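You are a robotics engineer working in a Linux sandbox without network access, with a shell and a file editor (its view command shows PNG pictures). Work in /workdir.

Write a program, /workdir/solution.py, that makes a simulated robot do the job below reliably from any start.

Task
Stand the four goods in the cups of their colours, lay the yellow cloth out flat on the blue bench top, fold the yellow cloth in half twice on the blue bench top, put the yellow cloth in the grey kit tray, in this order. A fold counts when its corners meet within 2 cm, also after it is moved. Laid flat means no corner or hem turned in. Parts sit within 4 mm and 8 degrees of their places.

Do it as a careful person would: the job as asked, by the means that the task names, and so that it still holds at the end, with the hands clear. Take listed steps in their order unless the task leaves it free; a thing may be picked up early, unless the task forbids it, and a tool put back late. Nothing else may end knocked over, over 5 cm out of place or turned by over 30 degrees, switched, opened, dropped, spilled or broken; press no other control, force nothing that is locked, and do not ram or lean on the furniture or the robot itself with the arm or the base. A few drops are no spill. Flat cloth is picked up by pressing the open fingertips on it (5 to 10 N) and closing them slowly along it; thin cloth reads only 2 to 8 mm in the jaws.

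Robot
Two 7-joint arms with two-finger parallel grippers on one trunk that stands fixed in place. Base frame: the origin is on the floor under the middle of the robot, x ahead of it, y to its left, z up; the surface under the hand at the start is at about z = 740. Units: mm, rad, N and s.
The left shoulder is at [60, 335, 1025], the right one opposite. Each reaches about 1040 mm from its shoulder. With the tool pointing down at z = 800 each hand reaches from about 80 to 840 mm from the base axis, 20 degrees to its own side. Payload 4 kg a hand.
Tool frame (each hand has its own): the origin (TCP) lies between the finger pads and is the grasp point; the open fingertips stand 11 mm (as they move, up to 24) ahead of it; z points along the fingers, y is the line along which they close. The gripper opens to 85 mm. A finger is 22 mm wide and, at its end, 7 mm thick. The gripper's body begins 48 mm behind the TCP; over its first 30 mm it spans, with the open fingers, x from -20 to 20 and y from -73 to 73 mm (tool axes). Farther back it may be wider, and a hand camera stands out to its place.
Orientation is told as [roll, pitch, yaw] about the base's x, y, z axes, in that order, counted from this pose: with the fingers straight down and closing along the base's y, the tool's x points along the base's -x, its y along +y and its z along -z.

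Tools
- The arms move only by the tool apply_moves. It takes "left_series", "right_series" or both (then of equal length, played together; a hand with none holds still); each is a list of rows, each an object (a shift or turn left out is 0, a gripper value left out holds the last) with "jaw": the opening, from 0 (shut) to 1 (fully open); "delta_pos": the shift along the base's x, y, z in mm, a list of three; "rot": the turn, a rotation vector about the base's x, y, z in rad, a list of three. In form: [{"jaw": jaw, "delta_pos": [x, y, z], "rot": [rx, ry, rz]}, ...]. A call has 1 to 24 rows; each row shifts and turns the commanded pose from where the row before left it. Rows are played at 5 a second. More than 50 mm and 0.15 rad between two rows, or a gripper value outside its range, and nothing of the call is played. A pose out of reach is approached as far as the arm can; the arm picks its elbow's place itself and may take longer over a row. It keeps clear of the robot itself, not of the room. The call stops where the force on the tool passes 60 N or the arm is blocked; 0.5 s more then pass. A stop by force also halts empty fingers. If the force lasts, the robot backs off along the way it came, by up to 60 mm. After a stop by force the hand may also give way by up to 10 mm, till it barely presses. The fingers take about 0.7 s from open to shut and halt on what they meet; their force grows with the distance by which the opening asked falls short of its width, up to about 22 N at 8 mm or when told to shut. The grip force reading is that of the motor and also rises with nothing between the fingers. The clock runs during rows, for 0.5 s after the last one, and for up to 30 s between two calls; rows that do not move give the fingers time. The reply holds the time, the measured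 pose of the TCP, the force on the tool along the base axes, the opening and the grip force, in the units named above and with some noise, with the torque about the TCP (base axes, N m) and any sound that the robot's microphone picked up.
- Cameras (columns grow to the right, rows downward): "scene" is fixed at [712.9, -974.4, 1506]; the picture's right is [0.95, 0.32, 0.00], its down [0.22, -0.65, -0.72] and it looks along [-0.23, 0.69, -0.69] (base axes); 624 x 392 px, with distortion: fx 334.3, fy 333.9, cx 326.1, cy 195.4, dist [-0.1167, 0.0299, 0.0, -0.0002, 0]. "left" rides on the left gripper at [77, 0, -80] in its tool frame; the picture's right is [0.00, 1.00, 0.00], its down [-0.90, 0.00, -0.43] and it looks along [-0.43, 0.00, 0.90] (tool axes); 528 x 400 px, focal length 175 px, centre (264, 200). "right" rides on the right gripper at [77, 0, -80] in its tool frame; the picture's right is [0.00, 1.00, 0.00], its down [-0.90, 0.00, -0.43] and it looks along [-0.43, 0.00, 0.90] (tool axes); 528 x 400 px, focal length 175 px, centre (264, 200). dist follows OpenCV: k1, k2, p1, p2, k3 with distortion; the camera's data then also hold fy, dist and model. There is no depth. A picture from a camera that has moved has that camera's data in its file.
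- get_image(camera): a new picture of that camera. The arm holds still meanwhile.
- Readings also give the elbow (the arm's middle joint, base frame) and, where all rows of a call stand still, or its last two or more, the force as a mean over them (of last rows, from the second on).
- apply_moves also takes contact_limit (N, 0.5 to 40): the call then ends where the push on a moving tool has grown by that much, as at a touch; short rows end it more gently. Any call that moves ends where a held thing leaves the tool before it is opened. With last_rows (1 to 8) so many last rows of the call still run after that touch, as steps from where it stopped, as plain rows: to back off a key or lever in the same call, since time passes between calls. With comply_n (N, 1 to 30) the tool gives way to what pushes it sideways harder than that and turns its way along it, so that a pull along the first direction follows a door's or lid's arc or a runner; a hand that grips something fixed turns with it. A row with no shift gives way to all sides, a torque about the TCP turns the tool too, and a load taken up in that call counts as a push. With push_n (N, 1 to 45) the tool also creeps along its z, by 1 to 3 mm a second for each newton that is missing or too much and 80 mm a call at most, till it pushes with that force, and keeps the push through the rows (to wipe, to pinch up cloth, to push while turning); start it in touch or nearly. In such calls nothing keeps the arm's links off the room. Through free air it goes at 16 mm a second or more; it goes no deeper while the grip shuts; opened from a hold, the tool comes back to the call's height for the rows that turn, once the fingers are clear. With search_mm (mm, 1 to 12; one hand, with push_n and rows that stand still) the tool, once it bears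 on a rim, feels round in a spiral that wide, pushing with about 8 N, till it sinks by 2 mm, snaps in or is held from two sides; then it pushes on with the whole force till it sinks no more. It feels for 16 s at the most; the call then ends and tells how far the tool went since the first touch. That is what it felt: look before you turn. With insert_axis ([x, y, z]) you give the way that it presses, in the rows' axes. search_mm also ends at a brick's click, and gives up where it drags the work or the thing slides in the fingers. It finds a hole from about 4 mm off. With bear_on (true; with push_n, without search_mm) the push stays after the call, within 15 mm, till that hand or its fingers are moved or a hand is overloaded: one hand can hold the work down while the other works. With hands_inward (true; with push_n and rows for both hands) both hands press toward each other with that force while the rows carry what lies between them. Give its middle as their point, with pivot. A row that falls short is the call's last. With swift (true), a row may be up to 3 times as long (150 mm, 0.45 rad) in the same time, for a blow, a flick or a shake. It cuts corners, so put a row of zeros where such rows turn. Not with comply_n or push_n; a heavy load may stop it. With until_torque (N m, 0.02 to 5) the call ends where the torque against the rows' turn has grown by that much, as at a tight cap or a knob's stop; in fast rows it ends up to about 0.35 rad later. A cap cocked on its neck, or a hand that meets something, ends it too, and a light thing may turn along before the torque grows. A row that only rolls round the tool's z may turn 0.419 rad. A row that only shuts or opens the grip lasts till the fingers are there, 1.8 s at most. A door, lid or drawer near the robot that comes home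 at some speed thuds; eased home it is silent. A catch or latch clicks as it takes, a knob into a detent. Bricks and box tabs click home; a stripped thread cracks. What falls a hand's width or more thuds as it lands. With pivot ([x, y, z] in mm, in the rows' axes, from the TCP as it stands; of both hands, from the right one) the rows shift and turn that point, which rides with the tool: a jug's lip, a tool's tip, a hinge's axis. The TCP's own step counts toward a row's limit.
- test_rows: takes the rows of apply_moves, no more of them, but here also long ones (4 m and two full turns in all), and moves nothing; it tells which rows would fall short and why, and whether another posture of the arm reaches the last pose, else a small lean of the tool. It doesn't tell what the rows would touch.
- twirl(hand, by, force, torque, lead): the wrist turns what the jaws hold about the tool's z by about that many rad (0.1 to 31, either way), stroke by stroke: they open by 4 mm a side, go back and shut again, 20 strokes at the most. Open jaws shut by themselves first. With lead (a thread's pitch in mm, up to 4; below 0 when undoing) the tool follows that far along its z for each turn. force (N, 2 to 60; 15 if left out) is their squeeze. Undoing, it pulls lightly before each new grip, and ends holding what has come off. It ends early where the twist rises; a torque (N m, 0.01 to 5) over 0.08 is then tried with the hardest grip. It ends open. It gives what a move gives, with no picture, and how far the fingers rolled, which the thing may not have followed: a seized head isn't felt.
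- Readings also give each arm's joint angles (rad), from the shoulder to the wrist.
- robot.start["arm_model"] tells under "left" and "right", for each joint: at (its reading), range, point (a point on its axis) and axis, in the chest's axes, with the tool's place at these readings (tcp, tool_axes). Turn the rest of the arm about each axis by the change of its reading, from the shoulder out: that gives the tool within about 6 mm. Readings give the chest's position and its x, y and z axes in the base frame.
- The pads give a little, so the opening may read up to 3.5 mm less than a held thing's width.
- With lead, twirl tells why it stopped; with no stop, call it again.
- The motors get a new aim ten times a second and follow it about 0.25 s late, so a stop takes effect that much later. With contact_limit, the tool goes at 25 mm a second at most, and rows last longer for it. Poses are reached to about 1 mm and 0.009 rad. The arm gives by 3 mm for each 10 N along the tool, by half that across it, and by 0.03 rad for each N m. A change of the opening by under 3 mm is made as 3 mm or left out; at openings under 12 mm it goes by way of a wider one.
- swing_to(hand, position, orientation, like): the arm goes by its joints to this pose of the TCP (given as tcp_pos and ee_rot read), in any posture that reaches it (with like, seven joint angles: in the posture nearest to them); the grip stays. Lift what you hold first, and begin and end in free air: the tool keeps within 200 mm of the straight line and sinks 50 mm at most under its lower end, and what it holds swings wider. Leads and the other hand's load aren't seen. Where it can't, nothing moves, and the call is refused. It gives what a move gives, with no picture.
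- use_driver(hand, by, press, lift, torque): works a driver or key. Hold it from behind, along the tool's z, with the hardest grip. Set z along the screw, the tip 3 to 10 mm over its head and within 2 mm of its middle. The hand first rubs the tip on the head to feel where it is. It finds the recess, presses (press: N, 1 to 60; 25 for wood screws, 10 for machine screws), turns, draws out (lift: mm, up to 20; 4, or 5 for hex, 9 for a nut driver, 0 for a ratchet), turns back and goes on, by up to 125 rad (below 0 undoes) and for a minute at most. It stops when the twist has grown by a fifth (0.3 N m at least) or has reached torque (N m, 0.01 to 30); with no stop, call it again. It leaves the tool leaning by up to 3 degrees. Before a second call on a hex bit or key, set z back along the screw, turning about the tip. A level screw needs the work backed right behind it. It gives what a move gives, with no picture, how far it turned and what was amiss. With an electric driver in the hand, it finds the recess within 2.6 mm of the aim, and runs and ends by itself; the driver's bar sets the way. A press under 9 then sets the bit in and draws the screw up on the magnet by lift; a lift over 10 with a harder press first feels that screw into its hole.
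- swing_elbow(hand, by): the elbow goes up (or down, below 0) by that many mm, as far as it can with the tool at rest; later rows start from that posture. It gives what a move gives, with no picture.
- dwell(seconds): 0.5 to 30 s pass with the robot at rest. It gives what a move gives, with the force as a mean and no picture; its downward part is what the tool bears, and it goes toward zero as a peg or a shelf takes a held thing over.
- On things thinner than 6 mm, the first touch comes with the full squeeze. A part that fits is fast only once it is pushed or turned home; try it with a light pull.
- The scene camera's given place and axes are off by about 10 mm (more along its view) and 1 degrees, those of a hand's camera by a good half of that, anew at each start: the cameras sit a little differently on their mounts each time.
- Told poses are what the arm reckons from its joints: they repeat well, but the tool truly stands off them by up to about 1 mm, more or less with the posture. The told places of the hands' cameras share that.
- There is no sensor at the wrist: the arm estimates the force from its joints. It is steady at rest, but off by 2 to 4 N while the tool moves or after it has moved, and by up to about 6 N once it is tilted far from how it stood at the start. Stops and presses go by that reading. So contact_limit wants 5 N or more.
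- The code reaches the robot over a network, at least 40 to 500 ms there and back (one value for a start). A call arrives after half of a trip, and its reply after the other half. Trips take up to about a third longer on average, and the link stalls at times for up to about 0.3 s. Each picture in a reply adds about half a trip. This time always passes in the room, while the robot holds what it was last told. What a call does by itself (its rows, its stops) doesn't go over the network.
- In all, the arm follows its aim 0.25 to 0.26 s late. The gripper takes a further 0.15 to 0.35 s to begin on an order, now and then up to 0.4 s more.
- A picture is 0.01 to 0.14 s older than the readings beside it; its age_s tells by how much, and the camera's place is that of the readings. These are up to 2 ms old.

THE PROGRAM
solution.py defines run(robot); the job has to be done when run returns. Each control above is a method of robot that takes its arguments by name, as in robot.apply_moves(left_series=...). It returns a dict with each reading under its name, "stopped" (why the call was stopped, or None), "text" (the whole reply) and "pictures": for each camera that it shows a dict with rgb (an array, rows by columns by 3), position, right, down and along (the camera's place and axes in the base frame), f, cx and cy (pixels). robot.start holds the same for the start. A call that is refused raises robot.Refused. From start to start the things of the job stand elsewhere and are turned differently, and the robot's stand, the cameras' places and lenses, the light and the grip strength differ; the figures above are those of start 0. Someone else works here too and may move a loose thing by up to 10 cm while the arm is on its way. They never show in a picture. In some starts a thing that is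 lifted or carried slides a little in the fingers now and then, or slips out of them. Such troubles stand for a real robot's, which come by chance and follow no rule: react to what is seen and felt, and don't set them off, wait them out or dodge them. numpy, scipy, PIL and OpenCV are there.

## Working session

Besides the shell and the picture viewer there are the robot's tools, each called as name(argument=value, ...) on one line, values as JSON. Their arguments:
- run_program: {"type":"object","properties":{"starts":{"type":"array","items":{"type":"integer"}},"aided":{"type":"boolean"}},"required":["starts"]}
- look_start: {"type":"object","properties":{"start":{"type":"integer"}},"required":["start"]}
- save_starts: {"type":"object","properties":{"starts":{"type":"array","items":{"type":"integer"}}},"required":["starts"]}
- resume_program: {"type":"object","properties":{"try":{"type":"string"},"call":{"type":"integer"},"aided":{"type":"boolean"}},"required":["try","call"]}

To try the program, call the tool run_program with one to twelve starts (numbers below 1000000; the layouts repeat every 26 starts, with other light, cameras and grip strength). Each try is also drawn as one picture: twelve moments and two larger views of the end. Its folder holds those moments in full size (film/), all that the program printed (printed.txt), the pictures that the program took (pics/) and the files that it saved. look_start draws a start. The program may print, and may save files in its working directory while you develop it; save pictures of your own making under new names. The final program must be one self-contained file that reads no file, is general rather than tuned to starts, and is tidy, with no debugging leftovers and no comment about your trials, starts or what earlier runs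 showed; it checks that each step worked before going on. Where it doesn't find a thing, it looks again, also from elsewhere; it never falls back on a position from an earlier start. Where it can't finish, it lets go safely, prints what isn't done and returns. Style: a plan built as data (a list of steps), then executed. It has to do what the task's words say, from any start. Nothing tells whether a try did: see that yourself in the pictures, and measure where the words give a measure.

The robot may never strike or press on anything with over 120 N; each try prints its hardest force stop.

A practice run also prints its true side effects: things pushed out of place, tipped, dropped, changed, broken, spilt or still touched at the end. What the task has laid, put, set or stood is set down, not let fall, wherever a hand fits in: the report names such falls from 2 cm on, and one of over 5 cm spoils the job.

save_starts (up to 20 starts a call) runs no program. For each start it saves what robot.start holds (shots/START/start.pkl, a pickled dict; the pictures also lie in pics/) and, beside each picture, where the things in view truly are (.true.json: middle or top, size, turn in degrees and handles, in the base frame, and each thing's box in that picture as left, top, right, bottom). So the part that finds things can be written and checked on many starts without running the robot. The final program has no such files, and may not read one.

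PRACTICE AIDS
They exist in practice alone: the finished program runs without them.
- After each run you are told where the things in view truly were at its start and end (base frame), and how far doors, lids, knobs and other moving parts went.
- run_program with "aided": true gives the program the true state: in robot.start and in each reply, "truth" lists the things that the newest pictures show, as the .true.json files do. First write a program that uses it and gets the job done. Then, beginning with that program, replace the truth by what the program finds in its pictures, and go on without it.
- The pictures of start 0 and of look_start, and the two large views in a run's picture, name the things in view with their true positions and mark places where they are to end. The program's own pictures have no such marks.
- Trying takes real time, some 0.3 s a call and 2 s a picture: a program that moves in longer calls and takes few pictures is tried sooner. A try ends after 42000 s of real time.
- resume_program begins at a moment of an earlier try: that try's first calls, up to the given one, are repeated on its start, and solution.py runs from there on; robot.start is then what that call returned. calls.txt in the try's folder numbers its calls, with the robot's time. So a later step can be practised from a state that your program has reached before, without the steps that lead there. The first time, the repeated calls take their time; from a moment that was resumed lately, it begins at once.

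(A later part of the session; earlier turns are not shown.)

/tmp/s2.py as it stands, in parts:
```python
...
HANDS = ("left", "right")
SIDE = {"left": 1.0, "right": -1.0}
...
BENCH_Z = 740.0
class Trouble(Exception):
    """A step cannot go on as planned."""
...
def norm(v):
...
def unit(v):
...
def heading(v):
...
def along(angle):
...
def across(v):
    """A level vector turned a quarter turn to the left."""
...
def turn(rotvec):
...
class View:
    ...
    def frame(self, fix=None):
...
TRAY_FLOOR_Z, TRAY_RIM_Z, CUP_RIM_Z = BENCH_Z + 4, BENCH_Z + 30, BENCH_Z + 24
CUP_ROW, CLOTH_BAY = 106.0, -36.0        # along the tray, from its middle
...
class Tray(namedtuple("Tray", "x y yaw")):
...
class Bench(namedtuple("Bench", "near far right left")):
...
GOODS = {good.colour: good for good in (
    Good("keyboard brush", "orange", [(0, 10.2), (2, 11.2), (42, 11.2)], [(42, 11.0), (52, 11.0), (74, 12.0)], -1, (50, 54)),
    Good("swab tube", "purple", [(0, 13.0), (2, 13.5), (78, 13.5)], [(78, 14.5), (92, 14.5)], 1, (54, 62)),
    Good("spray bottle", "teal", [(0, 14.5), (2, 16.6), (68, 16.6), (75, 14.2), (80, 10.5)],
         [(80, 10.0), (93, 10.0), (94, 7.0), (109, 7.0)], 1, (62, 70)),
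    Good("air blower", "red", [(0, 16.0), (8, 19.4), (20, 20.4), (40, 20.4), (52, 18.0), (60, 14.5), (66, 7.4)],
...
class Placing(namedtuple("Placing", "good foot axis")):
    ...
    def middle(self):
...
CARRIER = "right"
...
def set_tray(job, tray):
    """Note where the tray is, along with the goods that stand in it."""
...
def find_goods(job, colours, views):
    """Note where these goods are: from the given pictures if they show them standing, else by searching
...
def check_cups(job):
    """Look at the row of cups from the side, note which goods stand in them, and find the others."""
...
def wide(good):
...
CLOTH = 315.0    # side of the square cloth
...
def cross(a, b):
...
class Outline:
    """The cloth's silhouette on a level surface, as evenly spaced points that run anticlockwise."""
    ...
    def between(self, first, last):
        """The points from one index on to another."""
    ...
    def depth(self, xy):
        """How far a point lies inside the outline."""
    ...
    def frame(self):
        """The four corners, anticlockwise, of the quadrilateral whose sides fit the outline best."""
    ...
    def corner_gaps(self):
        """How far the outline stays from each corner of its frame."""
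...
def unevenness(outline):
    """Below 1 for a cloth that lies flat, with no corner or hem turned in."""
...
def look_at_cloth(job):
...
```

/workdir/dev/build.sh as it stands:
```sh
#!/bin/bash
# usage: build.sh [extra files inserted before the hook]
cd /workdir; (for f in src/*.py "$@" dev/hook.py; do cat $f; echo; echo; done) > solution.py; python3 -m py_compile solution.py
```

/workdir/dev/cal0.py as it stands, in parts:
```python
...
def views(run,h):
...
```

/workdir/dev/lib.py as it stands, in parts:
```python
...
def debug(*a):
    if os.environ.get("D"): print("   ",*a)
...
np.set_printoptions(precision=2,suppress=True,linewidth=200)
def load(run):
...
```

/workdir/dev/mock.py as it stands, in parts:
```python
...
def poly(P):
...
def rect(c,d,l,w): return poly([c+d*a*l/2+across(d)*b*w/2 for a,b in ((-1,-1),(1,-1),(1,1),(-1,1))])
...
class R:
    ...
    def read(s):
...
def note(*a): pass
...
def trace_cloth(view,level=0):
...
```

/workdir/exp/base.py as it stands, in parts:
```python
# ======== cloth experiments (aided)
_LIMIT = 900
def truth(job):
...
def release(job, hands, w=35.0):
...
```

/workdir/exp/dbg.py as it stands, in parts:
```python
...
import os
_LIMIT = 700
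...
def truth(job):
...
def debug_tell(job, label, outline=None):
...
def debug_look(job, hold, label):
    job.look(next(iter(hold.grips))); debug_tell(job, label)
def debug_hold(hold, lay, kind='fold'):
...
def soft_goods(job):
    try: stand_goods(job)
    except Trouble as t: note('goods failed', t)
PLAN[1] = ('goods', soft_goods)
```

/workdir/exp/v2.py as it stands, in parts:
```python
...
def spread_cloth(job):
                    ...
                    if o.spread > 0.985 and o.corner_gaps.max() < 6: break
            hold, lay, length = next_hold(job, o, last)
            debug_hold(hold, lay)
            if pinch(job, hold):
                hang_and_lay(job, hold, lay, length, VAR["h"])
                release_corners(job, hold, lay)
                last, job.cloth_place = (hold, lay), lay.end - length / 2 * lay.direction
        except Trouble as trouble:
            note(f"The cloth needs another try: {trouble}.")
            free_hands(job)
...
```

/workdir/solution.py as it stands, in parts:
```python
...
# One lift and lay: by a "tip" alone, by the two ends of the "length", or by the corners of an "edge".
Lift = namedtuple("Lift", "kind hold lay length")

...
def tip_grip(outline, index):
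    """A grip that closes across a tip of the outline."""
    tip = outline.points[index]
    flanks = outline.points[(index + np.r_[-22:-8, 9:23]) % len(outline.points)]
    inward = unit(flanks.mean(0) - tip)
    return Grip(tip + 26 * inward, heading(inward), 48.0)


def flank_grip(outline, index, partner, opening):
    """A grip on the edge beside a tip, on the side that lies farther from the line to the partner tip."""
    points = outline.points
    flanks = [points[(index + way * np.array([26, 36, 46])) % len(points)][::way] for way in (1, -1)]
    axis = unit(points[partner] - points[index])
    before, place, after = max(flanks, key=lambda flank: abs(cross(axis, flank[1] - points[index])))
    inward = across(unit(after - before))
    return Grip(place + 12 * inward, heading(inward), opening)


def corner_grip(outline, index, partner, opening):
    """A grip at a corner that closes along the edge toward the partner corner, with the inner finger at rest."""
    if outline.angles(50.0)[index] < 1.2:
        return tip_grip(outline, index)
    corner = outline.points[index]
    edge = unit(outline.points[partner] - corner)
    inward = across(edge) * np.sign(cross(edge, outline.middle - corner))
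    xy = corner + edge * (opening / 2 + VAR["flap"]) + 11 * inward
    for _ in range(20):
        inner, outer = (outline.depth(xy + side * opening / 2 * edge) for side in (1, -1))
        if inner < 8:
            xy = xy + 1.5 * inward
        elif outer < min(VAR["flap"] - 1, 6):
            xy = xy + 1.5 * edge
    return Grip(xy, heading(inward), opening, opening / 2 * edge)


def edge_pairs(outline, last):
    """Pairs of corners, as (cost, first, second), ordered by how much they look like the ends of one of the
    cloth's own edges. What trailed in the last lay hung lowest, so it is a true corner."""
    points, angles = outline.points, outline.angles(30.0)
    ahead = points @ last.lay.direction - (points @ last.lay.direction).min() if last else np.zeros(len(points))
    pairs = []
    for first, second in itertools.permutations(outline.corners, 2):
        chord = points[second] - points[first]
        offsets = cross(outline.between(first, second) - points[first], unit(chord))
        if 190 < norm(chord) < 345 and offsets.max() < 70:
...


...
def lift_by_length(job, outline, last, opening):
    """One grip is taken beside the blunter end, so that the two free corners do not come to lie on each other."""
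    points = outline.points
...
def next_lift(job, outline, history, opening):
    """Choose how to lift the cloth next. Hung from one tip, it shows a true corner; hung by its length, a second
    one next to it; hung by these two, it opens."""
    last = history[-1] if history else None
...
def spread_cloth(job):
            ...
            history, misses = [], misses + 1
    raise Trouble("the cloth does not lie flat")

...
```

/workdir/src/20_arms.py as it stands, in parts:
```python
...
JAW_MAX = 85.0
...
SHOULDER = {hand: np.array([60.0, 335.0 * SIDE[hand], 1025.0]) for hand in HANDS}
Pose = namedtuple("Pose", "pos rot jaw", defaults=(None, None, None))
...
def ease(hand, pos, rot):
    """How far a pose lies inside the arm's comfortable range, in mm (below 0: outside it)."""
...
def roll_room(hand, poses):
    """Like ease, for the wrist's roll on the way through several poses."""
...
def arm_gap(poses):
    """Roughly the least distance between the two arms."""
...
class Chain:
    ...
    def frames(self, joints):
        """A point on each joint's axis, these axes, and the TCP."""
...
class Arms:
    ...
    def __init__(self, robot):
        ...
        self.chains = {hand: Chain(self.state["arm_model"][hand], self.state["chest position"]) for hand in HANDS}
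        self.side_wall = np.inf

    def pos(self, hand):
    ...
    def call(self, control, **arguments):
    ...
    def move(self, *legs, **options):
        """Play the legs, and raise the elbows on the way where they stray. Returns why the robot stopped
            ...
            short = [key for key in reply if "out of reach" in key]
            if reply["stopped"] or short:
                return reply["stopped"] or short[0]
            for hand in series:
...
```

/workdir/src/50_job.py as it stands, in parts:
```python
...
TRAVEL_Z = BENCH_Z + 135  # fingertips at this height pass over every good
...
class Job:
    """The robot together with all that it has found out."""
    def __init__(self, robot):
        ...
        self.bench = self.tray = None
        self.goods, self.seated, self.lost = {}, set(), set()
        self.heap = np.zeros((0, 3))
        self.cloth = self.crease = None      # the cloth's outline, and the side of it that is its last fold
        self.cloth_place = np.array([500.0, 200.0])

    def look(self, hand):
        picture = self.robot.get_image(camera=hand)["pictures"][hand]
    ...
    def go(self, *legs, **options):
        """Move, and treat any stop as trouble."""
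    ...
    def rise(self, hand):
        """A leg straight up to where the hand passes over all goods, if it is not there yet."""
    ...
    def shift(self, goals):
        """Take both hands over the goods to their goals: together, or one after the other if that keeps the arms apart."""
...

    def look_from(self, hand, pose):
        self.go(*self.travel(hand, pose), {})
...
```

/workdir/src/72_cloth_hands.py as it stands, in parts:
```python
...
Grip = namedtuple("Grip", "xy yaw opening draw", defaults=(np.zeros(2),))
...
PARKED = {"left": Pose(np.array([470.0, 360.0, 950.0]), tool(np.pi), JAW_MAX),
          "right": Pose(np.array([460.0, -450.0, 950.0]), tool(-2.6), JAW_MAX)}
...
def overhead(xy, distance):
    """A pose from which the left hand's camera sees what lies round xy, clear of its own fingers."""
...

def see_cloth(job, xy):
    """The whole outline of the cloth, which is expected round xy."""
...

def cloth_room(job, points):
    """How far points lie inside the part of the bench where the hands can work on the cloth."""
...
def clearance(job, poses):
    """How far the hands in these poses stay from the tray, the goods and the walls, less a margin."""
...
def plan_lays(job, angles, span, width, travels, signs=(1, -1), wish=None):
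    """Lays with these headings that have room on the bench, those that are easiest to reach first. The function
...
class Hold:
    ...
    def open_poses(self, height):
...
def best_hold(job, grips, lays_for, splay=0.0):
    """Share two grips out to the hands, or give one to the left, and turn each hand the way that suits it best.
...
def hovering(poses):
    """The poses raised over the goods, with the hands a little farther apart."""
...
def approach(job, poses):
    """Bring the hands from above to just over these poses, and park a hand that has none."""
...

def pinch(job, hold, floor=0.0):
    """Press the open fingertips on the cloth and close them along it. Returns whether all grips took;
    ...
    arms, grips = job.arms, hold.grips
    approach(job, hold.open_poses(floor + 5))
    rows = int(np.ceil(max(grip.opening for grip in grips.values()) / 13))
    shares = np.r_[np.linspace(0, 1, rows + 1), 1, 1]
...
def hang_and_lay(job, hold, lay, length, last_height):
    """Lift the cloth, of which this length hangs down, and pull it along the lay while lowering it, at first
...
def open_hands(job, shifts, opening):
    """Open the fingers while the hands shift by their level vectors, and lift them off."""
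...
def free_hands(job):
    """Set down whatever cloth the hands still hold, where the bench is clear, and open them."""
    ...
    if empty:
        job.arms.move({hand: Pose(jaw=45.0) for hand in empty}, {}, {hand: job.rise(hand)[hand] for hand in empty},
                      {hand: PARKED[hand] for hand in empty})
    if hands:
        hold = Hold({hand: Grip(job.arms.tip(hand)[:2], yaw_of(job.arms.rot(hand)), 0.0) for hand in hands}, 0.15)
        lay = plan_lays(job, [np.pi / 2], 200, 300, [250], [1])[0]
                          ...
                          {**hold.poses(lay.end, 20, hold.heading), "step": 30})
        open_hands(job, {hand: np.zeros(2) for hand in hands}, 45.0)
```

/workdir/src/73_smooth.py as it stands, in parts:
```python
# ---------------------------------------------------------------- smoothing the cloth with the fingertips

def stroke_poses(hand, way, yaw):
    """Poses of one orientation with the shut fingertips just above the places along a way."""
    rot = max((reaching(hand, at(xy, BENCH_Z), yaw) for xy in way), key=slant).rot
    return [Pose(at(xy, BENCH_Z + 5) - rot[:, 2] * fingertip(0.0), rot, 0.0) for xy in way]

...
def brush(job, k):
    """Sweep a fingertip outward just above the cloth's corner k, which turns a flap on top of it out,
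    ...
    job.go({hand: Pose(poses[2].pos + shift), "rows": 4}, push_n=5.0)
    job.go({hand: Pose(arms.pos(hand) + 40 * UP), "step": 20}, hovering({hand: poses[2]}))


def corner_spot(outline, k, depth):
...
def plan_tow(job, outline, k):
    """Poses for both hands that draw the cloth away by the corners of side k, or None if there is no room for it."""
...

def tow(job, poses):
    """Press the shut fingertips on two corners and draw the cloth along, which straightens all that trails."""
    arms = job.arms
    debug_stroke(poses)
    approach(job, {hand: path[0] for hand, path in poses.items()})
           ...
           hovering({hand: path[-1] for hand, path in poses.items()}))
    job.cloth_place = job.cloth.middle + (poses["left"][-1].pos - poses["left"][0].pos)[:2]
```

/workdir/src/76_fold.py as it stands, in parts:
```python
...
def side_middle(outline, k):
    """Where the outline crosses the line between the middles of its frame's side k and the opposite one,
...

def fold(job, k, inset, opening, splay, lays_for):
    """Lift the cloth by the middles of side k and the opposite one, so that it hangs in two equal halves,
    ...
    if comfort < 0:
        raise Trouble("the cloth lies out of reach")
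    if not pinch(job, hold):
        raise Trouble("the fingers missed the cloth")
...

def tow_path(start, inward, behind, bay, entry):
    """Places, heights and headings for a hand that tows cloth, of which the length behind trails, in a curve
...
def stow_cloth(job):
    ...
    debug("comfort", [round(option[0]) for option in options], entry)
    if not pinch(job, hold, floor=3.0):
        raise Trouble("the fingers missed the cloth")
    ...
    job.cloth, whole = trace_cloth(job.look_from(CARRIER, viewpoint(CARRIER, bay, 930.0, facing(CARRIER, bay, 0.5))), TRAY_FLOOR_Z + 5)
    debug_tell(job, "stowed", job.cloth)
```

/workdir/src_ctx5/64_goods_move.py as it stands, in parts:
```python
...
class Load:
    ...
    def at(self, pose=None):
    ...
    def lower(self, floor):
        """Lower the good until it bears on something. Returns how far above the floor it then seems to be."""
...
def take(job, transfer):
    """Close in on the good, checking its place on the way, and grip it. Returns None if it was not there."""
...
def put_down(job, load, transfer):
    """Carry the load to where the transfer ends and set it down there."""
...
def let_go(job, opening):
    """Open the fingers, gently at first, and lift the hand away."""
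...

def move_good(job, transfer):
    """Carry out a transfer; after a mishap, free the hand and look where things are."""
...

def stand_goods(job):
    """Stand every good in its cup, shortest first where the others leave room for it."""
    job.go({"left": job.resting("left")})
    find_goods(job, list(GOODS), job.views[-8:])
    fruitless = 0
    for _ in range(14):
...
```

View /workdir/view/a.png

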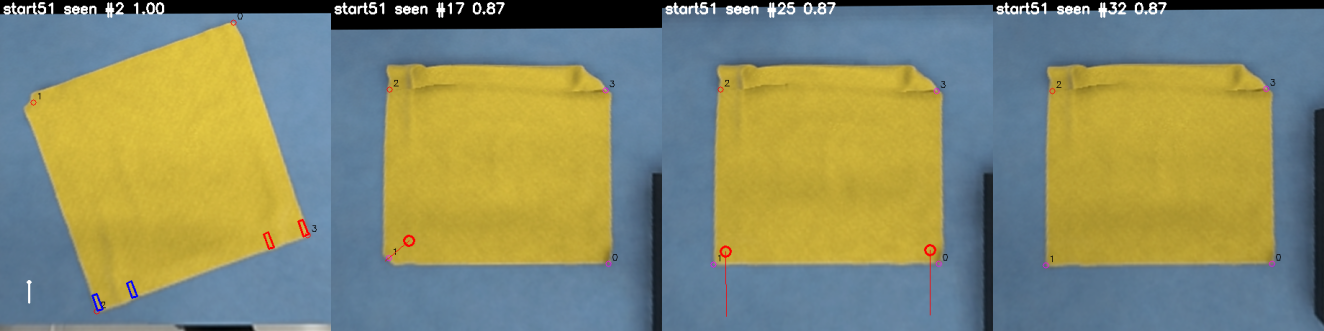

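```bash
cd /workdir
cp -r src src_ctx7a && cat > src/74_spread.py <<'E'
# ---------------------------------------------------------------- spreading the cloth

# One lift and lay: by a "tip" alone, by the two ends of the "length", or by the corners of an "edge";
# a "turn" is a lift by an edge after which the cloth is laid the other side up.
Lift = namedtuple("Lift", "kind hold lay length")


def tip_grip(outline, index, opening=48.0):
    """A grip that closes across a tip of the outline."""
    tip = outline.points[index]
    flanks = outline.points[(index + np.r_[-22:-8, 9:23]) % len(outline.points)]
    inward = unit(flanks.mean(0) - tip)
    return Grip(tip + 26 * inward, heading(inward), opening)


def flank_grip(outline, index, partner, opening):
    """A grip on the edge beside a tip, on the side that lies farther from the line to the partner tip."""
    points = outline.points
    flanks = [points[(index + way * np.array([26, 36, 46])) % len(points)][::way] for way in (1, -1)]
    axis = unit(points[partner] - points[index])
    before, place, after = max(flanks, key=lambda flank: abs(cross(axis, flank[1] - points[index])))
    inward = across(unit(after - before))
    return Grip(place + 12 * inward, heading(inward), opening)


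def corner_grip(outline, index, partner, opening):
    """A grip at a corner that closes along the edge toward the partner corner, with the inner finger at rest."""
    if outline.angles(50.0)[index] < 1.2:
        return tip_grip(outline, index)
    corner = outline.points[index]
    edge = unit(outline.points[partner] - corner)
    inward = across(edge) * np.sign(cross(edge, outline.middle - corner))
    xy = corner + edge * (opening / 2 + 5) + 11 * inward
    for _ in range(20):
        inner, outer = (outline.depth(xy + side * opening / 2 * edge) for side in (1, -1))
        if inner < 8:
            xy = xy + 1.5 * inward
        elif outer < 4:
            xy = xy + 1.5 * edge
    return Grip(xy, heading(inward), opening, opening / 2 * edge)


def edge_pairs(outline, last):
    """Pairs of corners, as (cost, first, second), ordered by how much they look like the ends of one of the
    cloth's own edges. What trailed in the last lay hung lowest, so it is a true corner."""
    points, angles = outline.points, outline.angles(30.0)
    ahead = points @ last.lay.direction if last else np.zeros(len(points))
    ahead = (ahead - ahead.min()) / (200 if outline.spread > 0.92 else 15)
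    pairs = []
    for first, second in itertools.permutations(outline.corners, 2):
        chord = points[second] - points[first]
        offsets = cross(outline.between(first, second) - points[first], unit(chord))
        if 210 < norm(chord) < 345 and offsets.max() < 70:
            cost = max(CLOTH - 5 - norm(chord), 3 * (norm(chord) - CLOTH - 8), 0) / 25
            cost += offsets.max() / 12 - offsets.min() / 25 + ahead[[first, second]].min()
            bluntness = np.maximum(np.abs(angles[[first, second]] - np.pi / 2) - 0.2, 0).sum()
            pairs.append((cost + bluntness * (2 if outline.spread > 0.6 else 1), first, second))
    return sorted(pairs)


def lift_by_two(job, kind, grips):
    """The lift by two grips, laid sideways on, or None if the arms cannot make it."""
    def lays_for(hold):
        body = cross(along(hold.heading), job.cloth.middle - hold.middle)
        signs = [np.sign(body) * (1 if kind == "turn" else -1)] if abs(body) > 40 else [1, -1]
        angles = np.pi / 2 + np.array([0, 0.3, -0.3])
        return plan_lays(job, angles, hold.span, max(hold.span, CLOTH), [460, 400, 340], signs)

    hold, lay, comfort = best_hold(job, grips, lays_for)
    debug("comfort", comfort)
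    return Lift(kind, hold, lay, 295 * min(1.0, 295 / hold.span)) if comfort > 0 and hold.span > 165 else None


def lift_by_edge(job, kind, last, limit, opening):
    outline = job.cloth
    for cost, first, second in edge_pairs(outline, last)[:4]:
        debug("pair", cost, outline.points[first].round(), outline.points[second].round())
        grips = [corner_grip(outline, first, second, opening), corner_grip(outline, second, first, opening)]
        lift = cost < limit and lift_by_two(job, kind, grips)
        if lift:
            lift.hold.slack = np.clip(CLOTH - 8 - norm(outline.points[first] - outline.points[second]), 0, 14)
            return lift
    return None


def lift_by_length(job, last, opening):
    """One grip is taken beside the blunter end, so that the two free corners do not come to lie on each other."""
    outline, points = job.cloth, job.cloth.points
    distances = np.linalg.norm(points[:, None] - points, axis=2)
    ends = np.unravel_index(distances.argmax(), distances.shape)
    if distances.max() < 290:
        return None
    if last.kind == "tip":
        sharp, blunt = sorted(ends, key=lambda end: -points[end] @ last.lay.direction)
    else:
        sharp, blunt = sorted(ends, key=lambda end: outline.angles(60.0)[end])
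    second = flank_grip(outline, blunt, sharp, opening) if distances.max() > 350 else tip_grip(outline, blunt)
    return lift_by_two(job, "length", [tip_grip(outline, sharp), second])


def lift_by_tip(job, last, opening):
    """The lift by the tip that trailed last, else by another one, else by a place within the outline."""
    outline = job.cloth
    merits = np.linalg.norm(outline.points - outline.middle, axis=1) - 12 * outline.angles(24.0)
    if last:
        merits -= outline.points @ last.lay.direction
    tips = sorted({*outline.corners, merits.argmax()}, key=lambda index: -merits[index])
    grips = [tip_grip(outline, index, opening) for index in tips[:4]]
    grips += [Grip((point + outline.middle) / 2, yaw, opening)
              for point in [outline.middle, *outline.points[tips[:4]]] for yaw in job.tray.yaw + np.array([0, np.pi / 2])]
    lays = plan_lays(job, [0.0, -0.5], 0.0, 220, [490, 450, 410], [1])
    for grip in grips:
        hold, lay, comfort = best_hold(job, [grip], lambda _: lays)
        if comfort > -5 and outline.depth(grip.xy) > 0:
            return Lift("tip", hold, lay, 410.0)
    raise Trouble("the cloth lies out of reach")


def next_lift(job, history, misses, turn_over):
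    """Choose how to lift the cloth next. Hung from one tip, it shows a true corner; hung by its length, a second
    one next to it; hung by these two, it opens. A narrow grip takes the top layer alone but may miss."""
    spread, last, kinds = job.cloth.spread, (history or [None])[-1], [lift.kind for lift in history]
    opening = (44.0 if spread > 0.85 else 40.0 if spread > 0.56 else 36.0) + 5 * min(misses, 4)
    lift = turn_over and lift_by_edge(job, "turn", last, 9.0, opening)
    if spread > 0.8 or spread > 0.56 and kinds[-6:] != ["edge"] * 6 or kinds[-1:] == ["length"]:
        lift = lift or lift_by_edge(job, "edge", last, 9.0, opening)
    elif kinds[-1:] != ["edge"]:
        lift = lift_by_edge(job, "edge", last, 1.2, opening)
    # Where the first rounds have not opened the cloth, it is hung from two tips in turn.
    second_tip = kinds.count("tip") > 2 and kinds[-1] == "tip" != kinds[-2]
    if not lift and kinds[-1:] != ["length"] and "tip" in kinds[-3:] and not second_tip:
        lift = lift_by_length(job, last, opening)
    return lift or lift_by_tip(job, last, (40.0 if kinds.count("tip") > 1 else 48.0) + 6 * min(misses, 5))


def spread_cloth(job):
    """Lift and lay the cloth, each time by better corners, and smooth it until it lies flat and ready to fold."""
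    history, misses = [], 0
    for _ in range(40):
        try:
            look_at_cloth(job)
            turned_under = smooth_cloth(job, history[-1] if history else None)
            if lies_flat(job.cloth) and plan_first_fold(job):
                return
            lift = next_lift(job, history, misses, turned_under)
            debug_hold(lift.hold, lift.lay, lift.kind)
            if not pinch(job, lift.hold):
                misses += 1
                continue
            hang_and_lay(job, lift.hold, lift.lay, lift.length, 12.0)
            open_hands(job, {hand: SIDE[hand] * norm(grip.draw) * along(lift.lay.heading)
                             for hand, grip in lift.hold.grips.items()}, 56.0)
            history, misses = history + [lift], 0
            job.cloth_place = lift.lay.end - lift.length / 2 * lift.lay.direction
        except Trouble as trouble:
            note(f"The cloth needs another try: {trouble}.")
            free_hands(job)
            history, misses = [], misses + 1
            if misses > 7:
                break
    raise Trouble("the cloth does not lie flat")
E
python - <<'E'
p='src/73_smooth.py'; s=open(p).read()
s+='''

def lies_flat(outline):
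    """Whether the outline is the cloth's whole square, with no corner or hem turned in."""
    debug("flat?", outline.spread, outline.sides, outline.corner_gaps, outline.raggedness)
    return (outline.spread > 0.965 and outline.sides.min() > CLOTH - 12 and outline.corner_gaps.max() < BLUNT
            and outline.raggedness < 8)


def smooth_cloth(job, last):
    """Tow the laid cloth back, to the sides and forward while that may help, each time after brushing the blunt
    corners on that side. Returns whether a corner stays blunt all the same, and so is turned under."""
    def corners_toward(way):
        k = int(np.argmax(cross(way, np.roll(job.cloth.frame, -1, 0) - job.cloth.frame)))
        return [k, (k + 1) % 4]

    def brushed(k):
        return any(unit(job.cloth.frame[k] - job.cloth.middle) @ way > 0.7 for way in brushings)

    def blunt(k):
        return BLUNT <= job.cloth.corner_gaps[k] < 30 and job.cloth.spread > 0.8

    direction, brushings = last.lay.direction if last else along(0.0), []
    for way, least in zip((-direction, across(direction), -across(direction), direction), (0.72, 0.85, 0.88, 0.9)):
        for end in (0, 1):
            k = corners_toward(way)[end]
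            if blunt(k) and not brushed(k):
                brushings.append(unit(job.cloth.frame[k] - job.cloth.middle))
                brush(job, k)
        if lies_flat(job.cloth) or job.cloth.spread < least or last and last.kind == "turn":
            break
        if job.cloth.corner_gaps[corners_toward(way)].max() < 24:
            tow(job, corners_toward(way)[0])
        if job.cloth.spread > 0.93 and any(blunt(k) and brushed(k) for k in range(4)):
            return True
    return False
'''
s=s.replace('''with the fingertips

def stroke_poses''','''with the fingertips

BLUNT = 10.0    # a corner of the outline that stays this far from its frame's corner may be turned in


def stroke_poses''')
s=s.replace('''hovering({hand: poses[2]}))
''','''hovering({hand: poses[2]}))
    look_at_cloth(job)
''')
s=s.replace('''def tow(job, poses):
    """Press the shut fingertips on two corners and draw the cloth along, which straightens all that trails."""
    arms = job.arms
''','''def tow(job, k):
    """Press the shut fingertips on the corners of side k and draw the cloth along, which straightens all that trails."""
    arms, poses = job.arms, plan_tow(job, job.cloth, k)
    if not poses:
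        return
''')
s=s.replace('''poses["left"][0].pos)[:2]
''','''poses["left"][0].pos)[:2]
    look_at_cloth(job)
''')
open(p,'w').write(s)

p='src/72_cloth_hands.py'; s=open(p).read()
a=s.index("def see_cloth"); b=s.index("def cloth_room")
s=s[:a]+'''def look_at_cloth(job, label="seen"):
    """Find the whole outline of the cloth, first where it is expected and then along the bench."""
    bench, xy, outline = job.bench, job.cloth_place, None
    places = [np.array([(bench.near + bench.far) / 2 - 60, bench.left - y]) for y in (300, 550, 750)]
    for distance in (420, 460, 500, 500, 500, 500):
        xy = np.clip(xy, [300, -200], [720, bench.left - 200])
        job.shift({"left": overhead(xy, distance), "right": PARKED["right"]})
        outline, whole = trace_cloth(job.look("left"))
        if whole or not outline and not places:
            break
        xy = outline.middle if outline else places.pop(0)
    if not outline:
        raise Trouble("the cloth was not found")
    job.cloth, job.cloth_place = outline, outline.middle
    debug_tell(job, label, job.cloth)


'''+s[b:]
s=s.replace('''def pinch(job, hold, floor=0.0):''','''def pinch(job, hold):''')
s=s.replace('''    approach(job, hold.open_poses(floor + 5))
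''','''    approach(job, hold.open_poses(5 + (TRAY_FLOOR_Z - BENCH_Z) * (job.tray.distance(hold.middle) < 0)))
''')
s=s.replace('''        open_hands(job, {hand: np.zeros(2) for hand in hands}, 45.0)
''','''        open_hands(job, {hand: np.zeros(2) for hand in hands}, 45.0)
    job.unwind()
''')
s=s.replace('''        job.arms.move({hand: Pose(jaw=45.0) for hand in empty}, {}, {hand: job.rise(hand)[hand] for hand in empty},
                      {hand: PARKED[hand] for hand in empty})
    if hands:
''','''        job.arms.move({hand: Pose(jaw=45.0) for hand in empty}, {}, {hand: job.rise(hand)[hand] for hand in empty})
    if hands:
        job.arms.move({"left": Pose(), **{hand: PARKED[hand] for hand in empty}})
''')
open(p,'w').write(s)

p='src/50_job.py'; s=open(p).read()
s=s.replace('''        self.goods, self.seated, self.lost = {}, set(), set()
''','''        self.goods, self.seated, self.lost, self.load = {}, set(), set(), None
''')
s=s.replace('''        self.cloth_place = np.array([500.0, 200.0])
''','''        self.cloth_place = np.array([500.0, 200.0])
        self.missed_folds = 0
''')
s=s.replace('''    def look_from(self, hand, pose):''','''    def unwind(self):
        """Lift each empty hand whose arm has fallen short of a pose, and swing that arm back to how it stood at first."""
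        start = self.robot.start
        for hand in sorted(self.arms.cramped):
            self.arms.move({hand: Pose(at(self.arms.pos(hand), max(self.arms.pos(hand)[2], TRAVEL_Z + 80)))})
            if self.arms.pos(hand)[2] > TRAVEL_Z + 60:
                with contextlib.suppress(Trouble):
                    self.arms.call("swing_to", hand=hand, position=list(start[hand + "_tcp_pos"]),
                                   orientation=list(start[hand + "_ee_rot"]), like=list(start[hand + "_joint angles"]))
        self.arms.cramped.clear()

    def look_from(self, hand, pose):''')
open(p,'w').write(s)

p='src/20_arms.py'; s=open(p).read()
s=s.replace('''        self.side_wall = np.inf
''','''        self.side_wall, self.cramped = np.inf, set()
''')
s=s.replace('''            if reply["stopped"] or short:
''','''            self.cramped |= {key.split()[0] for key in short}
            if reply["stopped"] or short:
''')
open(p,'w').write(s)

p='src/64_goods_move.py'; s=open(p).read()
a=s.index("def move_good"); b=s.index("def stand_goods")
s=s[:a]+'''def free_carrier(job):
    """Set down a good that is still in the fingers, where it was taken or else where it is, and lift the hand away."""
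    load, job.load = job.load, None
    for set_down in (put_back, lambda *_: load.lower(BENCH_Z)):
        with contextlib.suppress(Trouble):
            if load and load.held:
                set_down(job, load)
            break
    with contextlib.suppress(Trouble):
        let_go(job, wide(load.good) if load else min(job.arms.opening(CARRIER) + 12, JAW_MAX))
    job.unwind()


def move_good(job, transfer):
    """Carry out a transfer; after a mishap, free the hand and look where things are."""
    good = transfer.placing.good
    try:
        job.load = take(job, transfer)
        if job.load:
            debug("held", job.load.at().foot, job.load.grip.jaw)
            put_down(job, job.load, transfer)
            job.goods[good.colour], job.load = job.load.at(), None
            let_go(job, transfer.put.jaw)
            if transfer.into_cup:
                job.seated.add(good.colour)
            else:
                find_goods(job, [good.colour], [job.look(CARRIER)])
    except Trouble as trouble:
        note(f"The {good.name} needs another try: {trouble}.")
        free_carrier(job)
        check_cups(job)


'''+s[b:]
s=s.replace('''    find_goods(job, list(GOODS), job.views[-8:])
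''','''    find_goods(job, set(GOODS) - job.seated, job.views[-8:])
''')
open(p,'w').write(s)

p='src/76_fold.py'; s=open(p).read()
a=s.index("def fold(job"); b=s.index("def tow_path")
s=s[:a]+'''def plan_fold(job, k, inset, opening, splay, lays_for):
    """The lift by the middles of side k and the opposite one, or None if the arms cannot make it."""
    grips = [Grip(point + inset * inward, heading(inward), opening)
             for point, inward in (side_middle(job.cloth, side % 4) for side in (k, k + 2))]
    hold, lay, comfort = best_hold(job, grips, lays_for, splay)
    debug("comfort", comfort)
    return Lift("fold", hold, lay, (CLOTH - opening) / 2) if comfort >= 0 else None


def plan_first_fold(job):
    """Turned in the air by most of a quarter turn, the cloth lies right for both hands at the next fold."""
    def handy(ends, direction):
        return sum(np.maximum(np.linalg.norm(ends - 55 * direction - SHOULDER[hand][:2], axis=1) - 690, 0)
                   for hand in HANDS)

    sides = np.roll(job.cloth.frame, -1, 0) - job.cloth.frame
    return plan_fold(job, int(abs(sides[0, 1]) > abs(sides[1, 1])), 12.0, min(VAR["w1"] + 8 * job.missed_folds, 82.0), 0.0,
                     lambda hold: plan_lays(job, [0.35], hold.span, CLOTH, [270, 240], wish=handy))


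def plan_second_fold(job):
    """Only a wide grip takes both layers."""
    def by_the_tray(ends, _):
        return 0.4 * np.linalg.norm(ends - job.tray.point(CLOTH_BAY, 0) - [50, 320], axis=1)

    return plan_fold(job, int(np.argmax(job.cloth.sides[:2])), 17.0, 82.0, 0.15,
                     lambda hold: plan_lays(job, [np.pi / 2], hold.span, CLOTH / 2, [250, 220], [1], by_the_tray))


def has_size(outline, length, width):
    sides = np.sort(outline.sides)
    debug("size?", outline.spread, outline.sides, outline.corner_gaps, outline.raggedness)
    return np.abs(sides - [width, width, length, length]).max() < 25


def fold(job, lift, length, width):
    """Lift the cloth so that it hangs in two equal halves, lay it down like that, and check its new size."""
    if not lift:
        raise Trouble("the cloth lies out of reach")
    _, hold, lay, hanging = lift
    debug_hold(hold, lay)
    if not pinch(job, hold):
        job.missed_folds += 1
        raise Trouble("the fingers missed the cloth")
    hang_and_lay(job, hold, lay, hanging, 9.0)
    open_hands(job, {hand: 28 * lay.direction for hand in HANDS}, 50.0)
    job.go({hand: Pose(job.arms.pos(hand) + at(SIDE[hand] * 50 * along(lay.heading), 50.0)) for hand in HANDS})
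    job.cloth_place, job.crease = lay.end - 55 * lay.direction, lay.direction
    look_at_cloth(job, "folded")
    if not has_size(job.cloth, length, width):
        raise Trouble("the fold is uneven")


def fold_once(job):
    fold(job, plan_first_fold(job), CLOTH, CLOTH / 2)


def fold_again(job):
    fold(job, plan_second_fold(job), CLOTH / 2, CLOTH / 2)


'''+s[b:]
s=s.replace("if not pinch(job, hold, floor=3.0):","if not pinch(job, hold):")
s=s.replace('''    debug_tell(job, "stowed", job.cloth)
''','''    debug_tell(job, "stowed", job.cloth)
    if not job.cloth or job.tray.distance(job.cloth.points).max() > 0:
        raise Trouble("the cloth is not all in the tray")
    job.cloth_place = job.cloth.middle
    if not has_size(job.cloth, CLOTH / 2, CLOTH / 2):
        raise Trouble("the folds have shifted")
''')
open(p,'w').write(s)
E
cat > src/90_plan.py <<'E'
# ---------------------------------------------------------------- the plan

def stand_clear(job):
    """Check that the goods still stand in their cups, and take the hands away."""
    check_cups(job)
    if len(job.seated) < len(GOODS):
        stand_goods(job)
    job.shift(PARKED)


# After trouble in a step, the hands let go by its release, and the plan goes on so many steps back.
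Step = namedtuple("Step", "title action release back tries")

PLAN = [
    Step("find the bench and the tray", get_bearings, Job.unwind, back=0, tries=2),
    Step("stand the four goods in their cups", stand_goods, free_carrier, back=0, tries=3),
    Step("lay the cloth out flat", spread_cloth, free_hands, back=0, tries=2),
    Step("fold the cloth in half", fold_once, free_hands, back=1, tries=5),
    Step("fold the cloth in half again", fold_again, free_hands, back=2, tries=4),
    Step("put the cloth in the tray", stow_cloth, free_hands, back=3, tries=3),
    Step("check the tray and stand clear", stand_clear, free_carrier, back=0, tries=2),
]


def run(robot):
    job, index, failures = Job(robot), 0, [0] * len(PLAN)
    while index < len(PLAN):
        step = PLAN[index]
        try:
            step.action(job)
            note(f"Done: {step.title}.")
            index += 1
        except Trouble as trouble:
            note(f"Could not {step.title}: {trouble}.")
            with contextlib.suppress(Trouble):
                step.release(job)
            failures[index] += 1
            if failures[index] == step.tries:
                with contextlib.suppress(Trouble):
                    job.shift(PARKED)
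                note("Not done: " + "; ".join(step.title for step in PLAN[index:]) + ".")
                return
            index -= step.back
E
python - <<'E'
p='/workdir/exp/dbg.py'; s=open(p).read()
s=s.replace("VAR = dict(w=40.0, flap=5.0, h=12.0, tol=1.0, gap=24.0, lift=3.0)","VAR = dict(w1=48.0, lift=3.0)")
s=s.replace("PLAN[1] = ('goods', soft_goods)","PLAN[1] = PLAN[1]._replace(action=soft_goods)")
s=s.replace("    except Trouble as t: note('goods failed', t)","    except Trouble as t: note('goods failed', t); free_carrier(job)")
s=s.replace("    job.look(next(iter(hold.grips))); debug_tell(job, label)","    pass")
s=s.replace("_LIMIT = 700","_LIMIT = 900")
open(p,'w').write(s)
p='/workdir/dev/lib.py'; s=open(p).read()
s=s.replace("VAR=dict(w=40.0,flap=5.0,h=12.0,tol=1.0,gap=24.0,lift=3.0)","VAR=dict(w1=48.0,lift=3.0)\ndef unevenness(o): return max((1-o.spread)/0.035,(CLOTH-o.sides.min())/12,o.corner_gaps.max()/10,o.raggedness/8)")
open(p,'w').write(s)
E
cat dev/mock.py
```

```text
# kinematic dry run of the cloth stage with scripted outlines: catches code errors, reports reach and arm gaps
import sys,os; os.chdir('/tmp'); src=open('/workdir/solution.py').read(); exec(compile(src,'solution.py','exec'))
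def poly(P):
    P=np.array(P,float); return Outline(np.concatenate([np.linspace(a,b,60,endpoint=False) for a,b in zip(P,np.roll(P,-1,0))]))
def rect(c,d,l,w): return poly([c+d*a*l/2+across(d)*b*w/2 for a,b in ((-1,-1),(1,-1),(1,1),(-1,1))])
import pickle; MODEL=pickle.load(open('/workdir/dev/ik.pkl','rb'))[0]
class R:
    class Refused(Exception): pass
    def __init__(s):
        s.c={h:Chain(MODEL[h],[0,0,1025]) for h in HANDS}; s.q={h:s.c[h].at.copy() for h in HANDS}; s.swings=0
        s.p={h:s.c[h].tcp+[0,0,1025] for h in HANDS}; s.r={h:np.array(MODEL[h]['tool_axes']).T for h in HANDS}; s.w={h:85.0 for h in HANDS}; s.start=s.read(); s.worst={}; s.rows=0
    def read(s):
        d={'stopped':None,'t':0,'arm_model':MODEL,'chest position':[0,0,1025]}
        for h in HANDS:
            d[h+'_tcp_pos']=s.p[h].tolist(); d[h+'_ee_rot']=Rotation.from_matrix(s.r[h]@FINGERS_DOWN).as_euler('xyz'); d[h+'_gripper_width']=max(s.w[h],3)
            d[h+'_joint angles']=s.q[h].tolist(); d[h+'_contact_force']=[0,0,0]
        return d
    def settle(s,h):
        c=s.c[h]; Q=np.eye(3)
        for own in turn(c.axes*(s.q[h]-c.at)[:,None]): Q=Q@own
        Q=Q@np.array(MODEL[h]['tool_axes']).T; s.q[h]=c.after(s.q[h],dict(delta_pos=s.p[h]-c.frames(s.q[h])[2],rot=Rotation.from_matrix(s.r[h]@Q.T).as_rotvec()))
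    def swing_elbow(s,hand,by):
        c=s.c[hand]; s.swings+=1
        for _ in range(200):
            P,A,t=c.frames(s.q[hand]); n=np.linalg.svd(np.c_[np.cross(A,t-P)/1000,A].T)[2][-1]*0.03
            z=[c.frames(s.q[hand]+k*n)[0][3][2] for k in (0,1,-1)]; k=np.argmax(z)
            if k==0: break
            s.q[hand]=s.q[hand]+n*(0,1,-1)[k]
        s.settle(hand); return s.read()
    def apply_moves(s,**k):
        n=len(k.get('left_series') or k['right_series']); assert n<=24
        for i in range(n):
            s.rows+=1
            for h in HANDS:
                if h+'_series' in k:
                    row=k[h+'_series'][i]; assert norm(row['delta_pos'])<=50 and norm(row['rot'])<=0.15
                    s.p[h]=s.p[h]+row['delta_pos']; s.r[h]=turn(row['rot'])@s.r[h]; s.w[h]=row.get('jaw',s.w[h]/85)*85
                    s.q[h]=s.c[h].after(s.q[h],row); s.settle(h)
                a=posture(h,s.p[h],s.r[h]); q=s.q[h]; lim=np.minimum(q-s.c[h].ranges[:,0],s.c[h].ranges[:,1]-q)
                for key,v in (('span',735-a.span),('j%d'%(lim.argmin()+1),100*lim.min()+8),('q2',100*q[1]+12),('wall',job.bench.left-s.c[h].frames(q)[0][3][1]-55),('low',hand_corners(Pose(s.p[h],s.r[h],s.w[h]))[:,2].min()-740)): s.worst[h[0]+key]=min(s.worst.get(h[0]+key,999),v)
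            s.worst['gap']=min(s.worst.get('gap',999),arm_gap({h:Pose(s.p[h],s.r[h]) for h in HANDS}))
        return s.read()
def report():
    print(' ',{k:round(float(v)) for k,v in rob.worst.items() if v<(-8 if k[1:]=='low' else 0 if k[1:]=='span' else 10)} or '',f'sw{rob.swings}',end=''); rob.worst.clear(); rob.swings=0
def debug(*a):
    if a[0]=="comfort": print("    c",np.round(a[1]),end="")
def note(*a): pass
def debug_look(*a): pass
def debug_tell(*a): pass
LAST=[]; CNT=[0]; smooth_cloth=globals().get("_smooth",smooth_cloth); VAR["tol"]=1.0
def debug_stroke(*a): report(); print('  tow',end='')
def debug_hold(hold,lay,kind=''):
    report()
    assert len(LAST)<9
    LAST.append((hold,lay)); print('  hold',kind,round(hold.heading,2),round(hold.span),'lay',lay.end,lay.direction,lay.travel)
def trace_cloth(view,level=0):
    if not LAST: return poly(np.array([(-80,-60),(60,-80),(70,30),(20,140),(-70,50)])+job.cloth_place),True
    hold,lay=LAST[-1]; d=lay.direction; n=across(d); e=lay.end
    if len(hold.grips)==1: return poly([e+20*d,e-250*d+80*n,e-400*d,e-250*d-80*n]),True
    if hold.span>300: return poly([e+180*n,e-240*d-15*n,e-50*d-230*n,e-180*n]),True
    if STEP==fold_once: return rect(e-60*d,d,157,315),True
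    if STEP in(fold_again,stow_cloth): return rect(e-45*d,d,157,157),True
    CNT[0]+=1
    return rect(e-146*d,d,*((315,315) if CNT[0]%7==0 else (300,300))),True
def find_tray(job): job.look_from('right',viewpoint('right',job.tray.point(53,0),1000,facing('right',job.tray.point(53,0),0.3),0.1))
Job.look=lambda s,h:None
for near,by,tray in ((216,-55,None),(420,95,None),(420,-55,None),(216,95,None),(216,-5,Tray(366,-108,-1.46))):
    rob=R(); job=Job.__new__(Job); job.robot=rob; job.arms=Arms(rob); job.bench=Bench(near,near+578,by-549,by+549); job.tray=tray or Tray(near+199,by-290,0.0)
    job.arms.side_wall=job.bench.left; job.goods={}; job.seated=set(GOODS); set_tray(job,job.tray); job.cloth_place=np.array([near+240.,by+230]); LAST.clear(); _JOBS[:]=[job]; print(job.bench)
    CNT[0]=0
    try:
        for title,STEP in [p[:2] for p in PLAN[2:]]: STEP(job)
        debug_hold(*LAST[-1])
    except (AssertionError,Trouble) as e: print('FAILED',repr(e))
```

```bash
cd /workdir && python - <<'E'
p='dev/mock.py'; s=open(p).read()
s=s.replace("d[h+'_contact_force']=[0,0,0]","d[h+'_contact_force']=[0,0,0]; d[h+'_elbow']=s.c[h].frames(s.q[h])[0][3]")
s=s.replace("job.goods={};","job.goods={}; job.missed_folds=0;")
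s=s.replace("for p in PLAN[2:]]","for p in PLAN[2:6]]")
s=s.replace("    if STEP in(fold_again,stow_cloth): return","    if STEP==stow_cloth: return rect(job.tray.point(CLOTH_BAY,0),along(job.tray.yaw),157,157),True\n    if STEP==fold_again: return")
s=s.replace("    return rect(e-146*d,d,*((315,315) if CNT[0]%7==0 else (300,300))),True","""    c=e-146*d
    if CNT[0]<5: return poly([c+157*(d-n),c+157*(d+n),c-135*d+157*n,c-157*d+135*n,c-157*(d+n)]),True
    return rect(c,d,*((315,315) if CNT[0]%9==0 else (300,300))),True""")
open(p,'w').write(s)
E
dev/build.sh exp/dbg.py && python dev/mock.py 2>&1 | cut -c1-250
```

```text
Bench(near=216, far=794, right=-604, left=494)
   sw1  hold tip 0.0 0 lay [455. 270.] [-0.  1.] 490
    c 5.0   sw0  hold length 1.5 322 lay [285. 160.] [-1.  0.] 400
    c 32.0   sw1  hold edge 0.68 241 lay [655.  50.] [0.96 0.3 ] 340
   sw0  tow   sw0  tow    c -7.0    c -18.0    c -5.0    c -7.0    c -10.0    c -18.0    c -5.0    c -4.0    c 24.0   sw0  hold length 0.97 359 lay [285. 180.] [-1.  0.] 400
    c 32.0   sw1  hold edge 0.68 241 lay [655.  50.] [0.96 0.3 ] 340
   sw0  tow   sw0  tow   sw0  tow    c -2.0    c -8.0    c -5.0   sw0  hold tip 0.0 0 lay [455. 270.] [-0.  1.] 490
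    c 5.0   sw1  hold length 1.5 322 lay [285. 160.] [-1.  0.] 400
    c 32.0   sw0  hold edge 0.68 241 lay [655.  50.] [0.96 0.3 ] 340
   sw1  tow    c 39.0    c 39.0   sw0  hold  1.87 291 lay [495. -20.] [ 0.34 -0.94] 270
    c 19.0   sw1FAILED AssertionError()
Bench(near=420, far=998, right=-454, left=644)
   sw1  hold tip 0.0 0 lay [550. 400.] [-0.  1.] 490
    c 40.0   sw1  hold length 1.5 322 lay [460. 140.] [-1.  0.] 340
    c 13.0   sw2  hold edge 0.68 241 lay [750. 140.] [ 1. -0.] 340
   sw0  tow    c -52.0    c 10.0   sw0  hold turn 1.57 213 lay [460. 140.] [-1.  0.] 340
   sw0  tow    c -23.0    c 39.0   sw0  hold edge 1.57 213 lay [460. 140.] [-1.  0.] 340
   sw0  tow    c 10.0   sw1  hold edge 1.57 198 lay [750. 140.] [ 1. -0.] 340
   sw0  tow   sw0  tow    c 51.0    c 51.0   sw0  hold  1.57 291 lay [590. 210.] [-0.34  0.94] 240
    c 20.0   sw0  hold  1.92 123 lay [530.  90.] [-1.  0.] 250
    c [ -44  -32 -361  -47 -678  -58]   sw4  hold  1.92 123 lay [530.  90.] [-1.  0.] 250
Bench(near=420, far=998, right=-604, left=494)
   sw1  hold tip 0.0 0 lay [550. 250.] [-0.  1.] 490
    c 55.0   sw0  hold length 1.5 322 lay [460.   0.] [-1.  0.] 400
    c 13.0   sw2  hold edge 0.68 241 lay [750.   0.] [ 1. -0.] 340
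   sw1  tow    c -14.0    c 16.0   sw0  hold turn 1.57 213 lay [460.   0.] [-1.  0.] 400
   sw0  tow    c -16.0    c 58.0   sw0  hold edge 1.57 213 lay [460.   0.] [-1.  0.] 400
   sw0  tow   sw0  tow    c 18.0   sw2  hold edge 1.57 198 lay [750.   0.] [ 1. -0.] 340
   sw0  tow    c 40.0    c 40.0   sw0  hold  1.57 291 lay [590. 140.] [-0.34  0.94] 240
    c 51.0   sw0  hold  1.92 123 lay [560. -20.] [-1.  0.] 250
    c [-102  -34 -418  -51 -737 -109]   sw4  hold  1.92 123 lay [560. -20.] [-1.  0.] 250
Bench(near=216, far=794, right=-454, left=644)
   sw1  hold tip 0.0 0 lay [455. 390.] [-0.  1.] 450
    c 17.0   sw0  hold length 1.5 322 lay [285. 350.] [-1.  0.] 400
    c 18.0   sw1  hold edge 0.68 241 lay [655. 200.] [0.96 0.3 ] 340
  {'lq2': 0} sw0  tow   sw0  tow    c 18.0   sw0  hold turn 0.3 213 lay [325. 350.] [-0.96  0.3 ] 340
   sw1  tow    c 11.0   sw1  hold edge 1.27 198 lay [655. 200.] [0.96 0.3 ] 340
  {'lq2': 3} sw0  tow   sw1  tow   sw0  tow    c 42.0    c 42.0   sw1  hold  1.87 291 lay [405. 240.] [-0.34  0.94] 270
    c 12.0   sw2  hold  1.92 123 lay [425. 120.] [-1.  0.] 250
    c [ -34  -34 -341  -53 -647  -60]   sw2  hold  1.92 123 lay [425. 120.] [-1.  0.] 250
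Bench(near=216, far=794, right=-554, left=544)
   sw1  hold tip 0.0 0 lay [625. 330.] [-0.  1.] 490
    c 21.0   sw0  hold length 1.5 322 lay [285. 250.] [-1.  0.] 400
    c 11.0  {'lwall': -4} sw3  hold edge 0.68 241 lay [655. 180.] [ 0.96 -0.3 ] 340
   sw0  tow    c -22.0    c 3.0   sw0  hold turn 1.27 213 lay [305. 270.] [-0.96  0.3 ] 340
   sw0  tow    c 16.0   sw1  hold edge -0.3 213 lay [305. 200.] [-0.96 -0.3 ] 340
    c -40.0    c 11.0   sw1  hold edge 0.3 199 lay [305. 270.] [-0.96  0.3 ] 340
  {'gap': 9} sw0  tow   sw1  tow    c 4.0   sw1  hold edge 1.27 198 lay [655. 180.] [ 0.96 -0.3 ] 340
    c 18.0    c 18.0   sw2  hold  1.27 291 lay [485. 150.] [ 0.34 -0.94] 240
    c 10.0   sw0  hold  1.92 123 lay [415. 240.] [-1.  0.] 250
    c [ -46  -46  -34  -34 -307  -54]  {'gap': -5} sw0FAILED AssertionError()
```

```bash
cd /workdir && cat > dev/t_comf.py <<'E'
import sys; sys.path.insert(0,'/workdir/dev'); from lib import *
def poly(P):
    P=np.array(P,float); return Outline(np.concatenate([np.linspace(a,b,60,endpoint=False) for a,b in zip(P,np.roll(P,-1,0))]))
def rect(c,d,l,w): return poly([c+d*a*l/2+across(d)*b*w/2 for a,b in ((-1,-1),(1,-1),(1,1),(-1,1))])
def parts(s,job,lay):
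    start=lay.end-lay.travel*lay.direction
    st=[s.open_poses(5),s.poses((s.middle+start)/2,150,(s.heading+lay.heading)/2),s.poses(start,200,lay.heading),s.poses(lay.end,10,lay.heading)]
    d={}
    for i in (0,3):
        for h,p in st[i].items(): d[f'ease{i}{h[0]}']=ease(h,p.pos,p.rot)
    for i,P in enumerate(st+[s.poses(s.middle,60,s.heading),hovering(st[0])]): d[f'gap{i}']=2*arm_gap(P)
    for i in (0,2,3): d[f'clr{i}']=3*clearance(job,st[i].values())
    for h in s.grips: d['roll'+h[0]]=roll_room(h,[P[h] for P in st])
    return {k:round(v) for k,v in d.items() if v<12}
_bh=best_hold
def best_hold(job,*a,**k):
    r=_bh(job,*a,**k); print('   ',round(r[2]),'hd %.2f'%r[0].heading,r[0].middle.round(),r[1].end,r[1].direction.round(1),parts(r[0],job,r[1])); return r
for near,by,c,a in ((216,-55,(515,10),0.3),(216,-55,(430,0),0.0),(216,-55,(430,80),0.0),(420,95,(604,140),0.0),(420,95,(650,220),0.3),(300,0,(520,100),0.7)):
    job=Job.__new__(Job); job.bench=Bench(near,near+578,by-549,by+549); job.tray=Tray(near+199,by-290,0.0); job.goods={}; job.seated=set(GOODS); set_tray(job,job.tray)
    job.cloth=o=rect(np.array(c,float),along(a),310,310); print(near,by,c,a)
    for kind in ('edge','turn'):
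      print('  ',kind)
      for cost,f,s in edge_pairs(o,None): lift_by_two(job,kind,[corner_grip(o,f,s,44.),corner_grip(o,s,f,44.)])
E
python dev/t_comf.py
```

```text
216 -55 (515, 10) 0.3
   edge
   turn
216 -55 (430, 0) 0.0
   edge
   turn
216 -55 (430, 80) 0.0
   edge
   turn
420 95 (604, 140) 0.0
   edge
   turn
420 95 (650, 220) 0.3
   edge
   turn
300 0 (520, 100) 0.7
   edge
   turn
```

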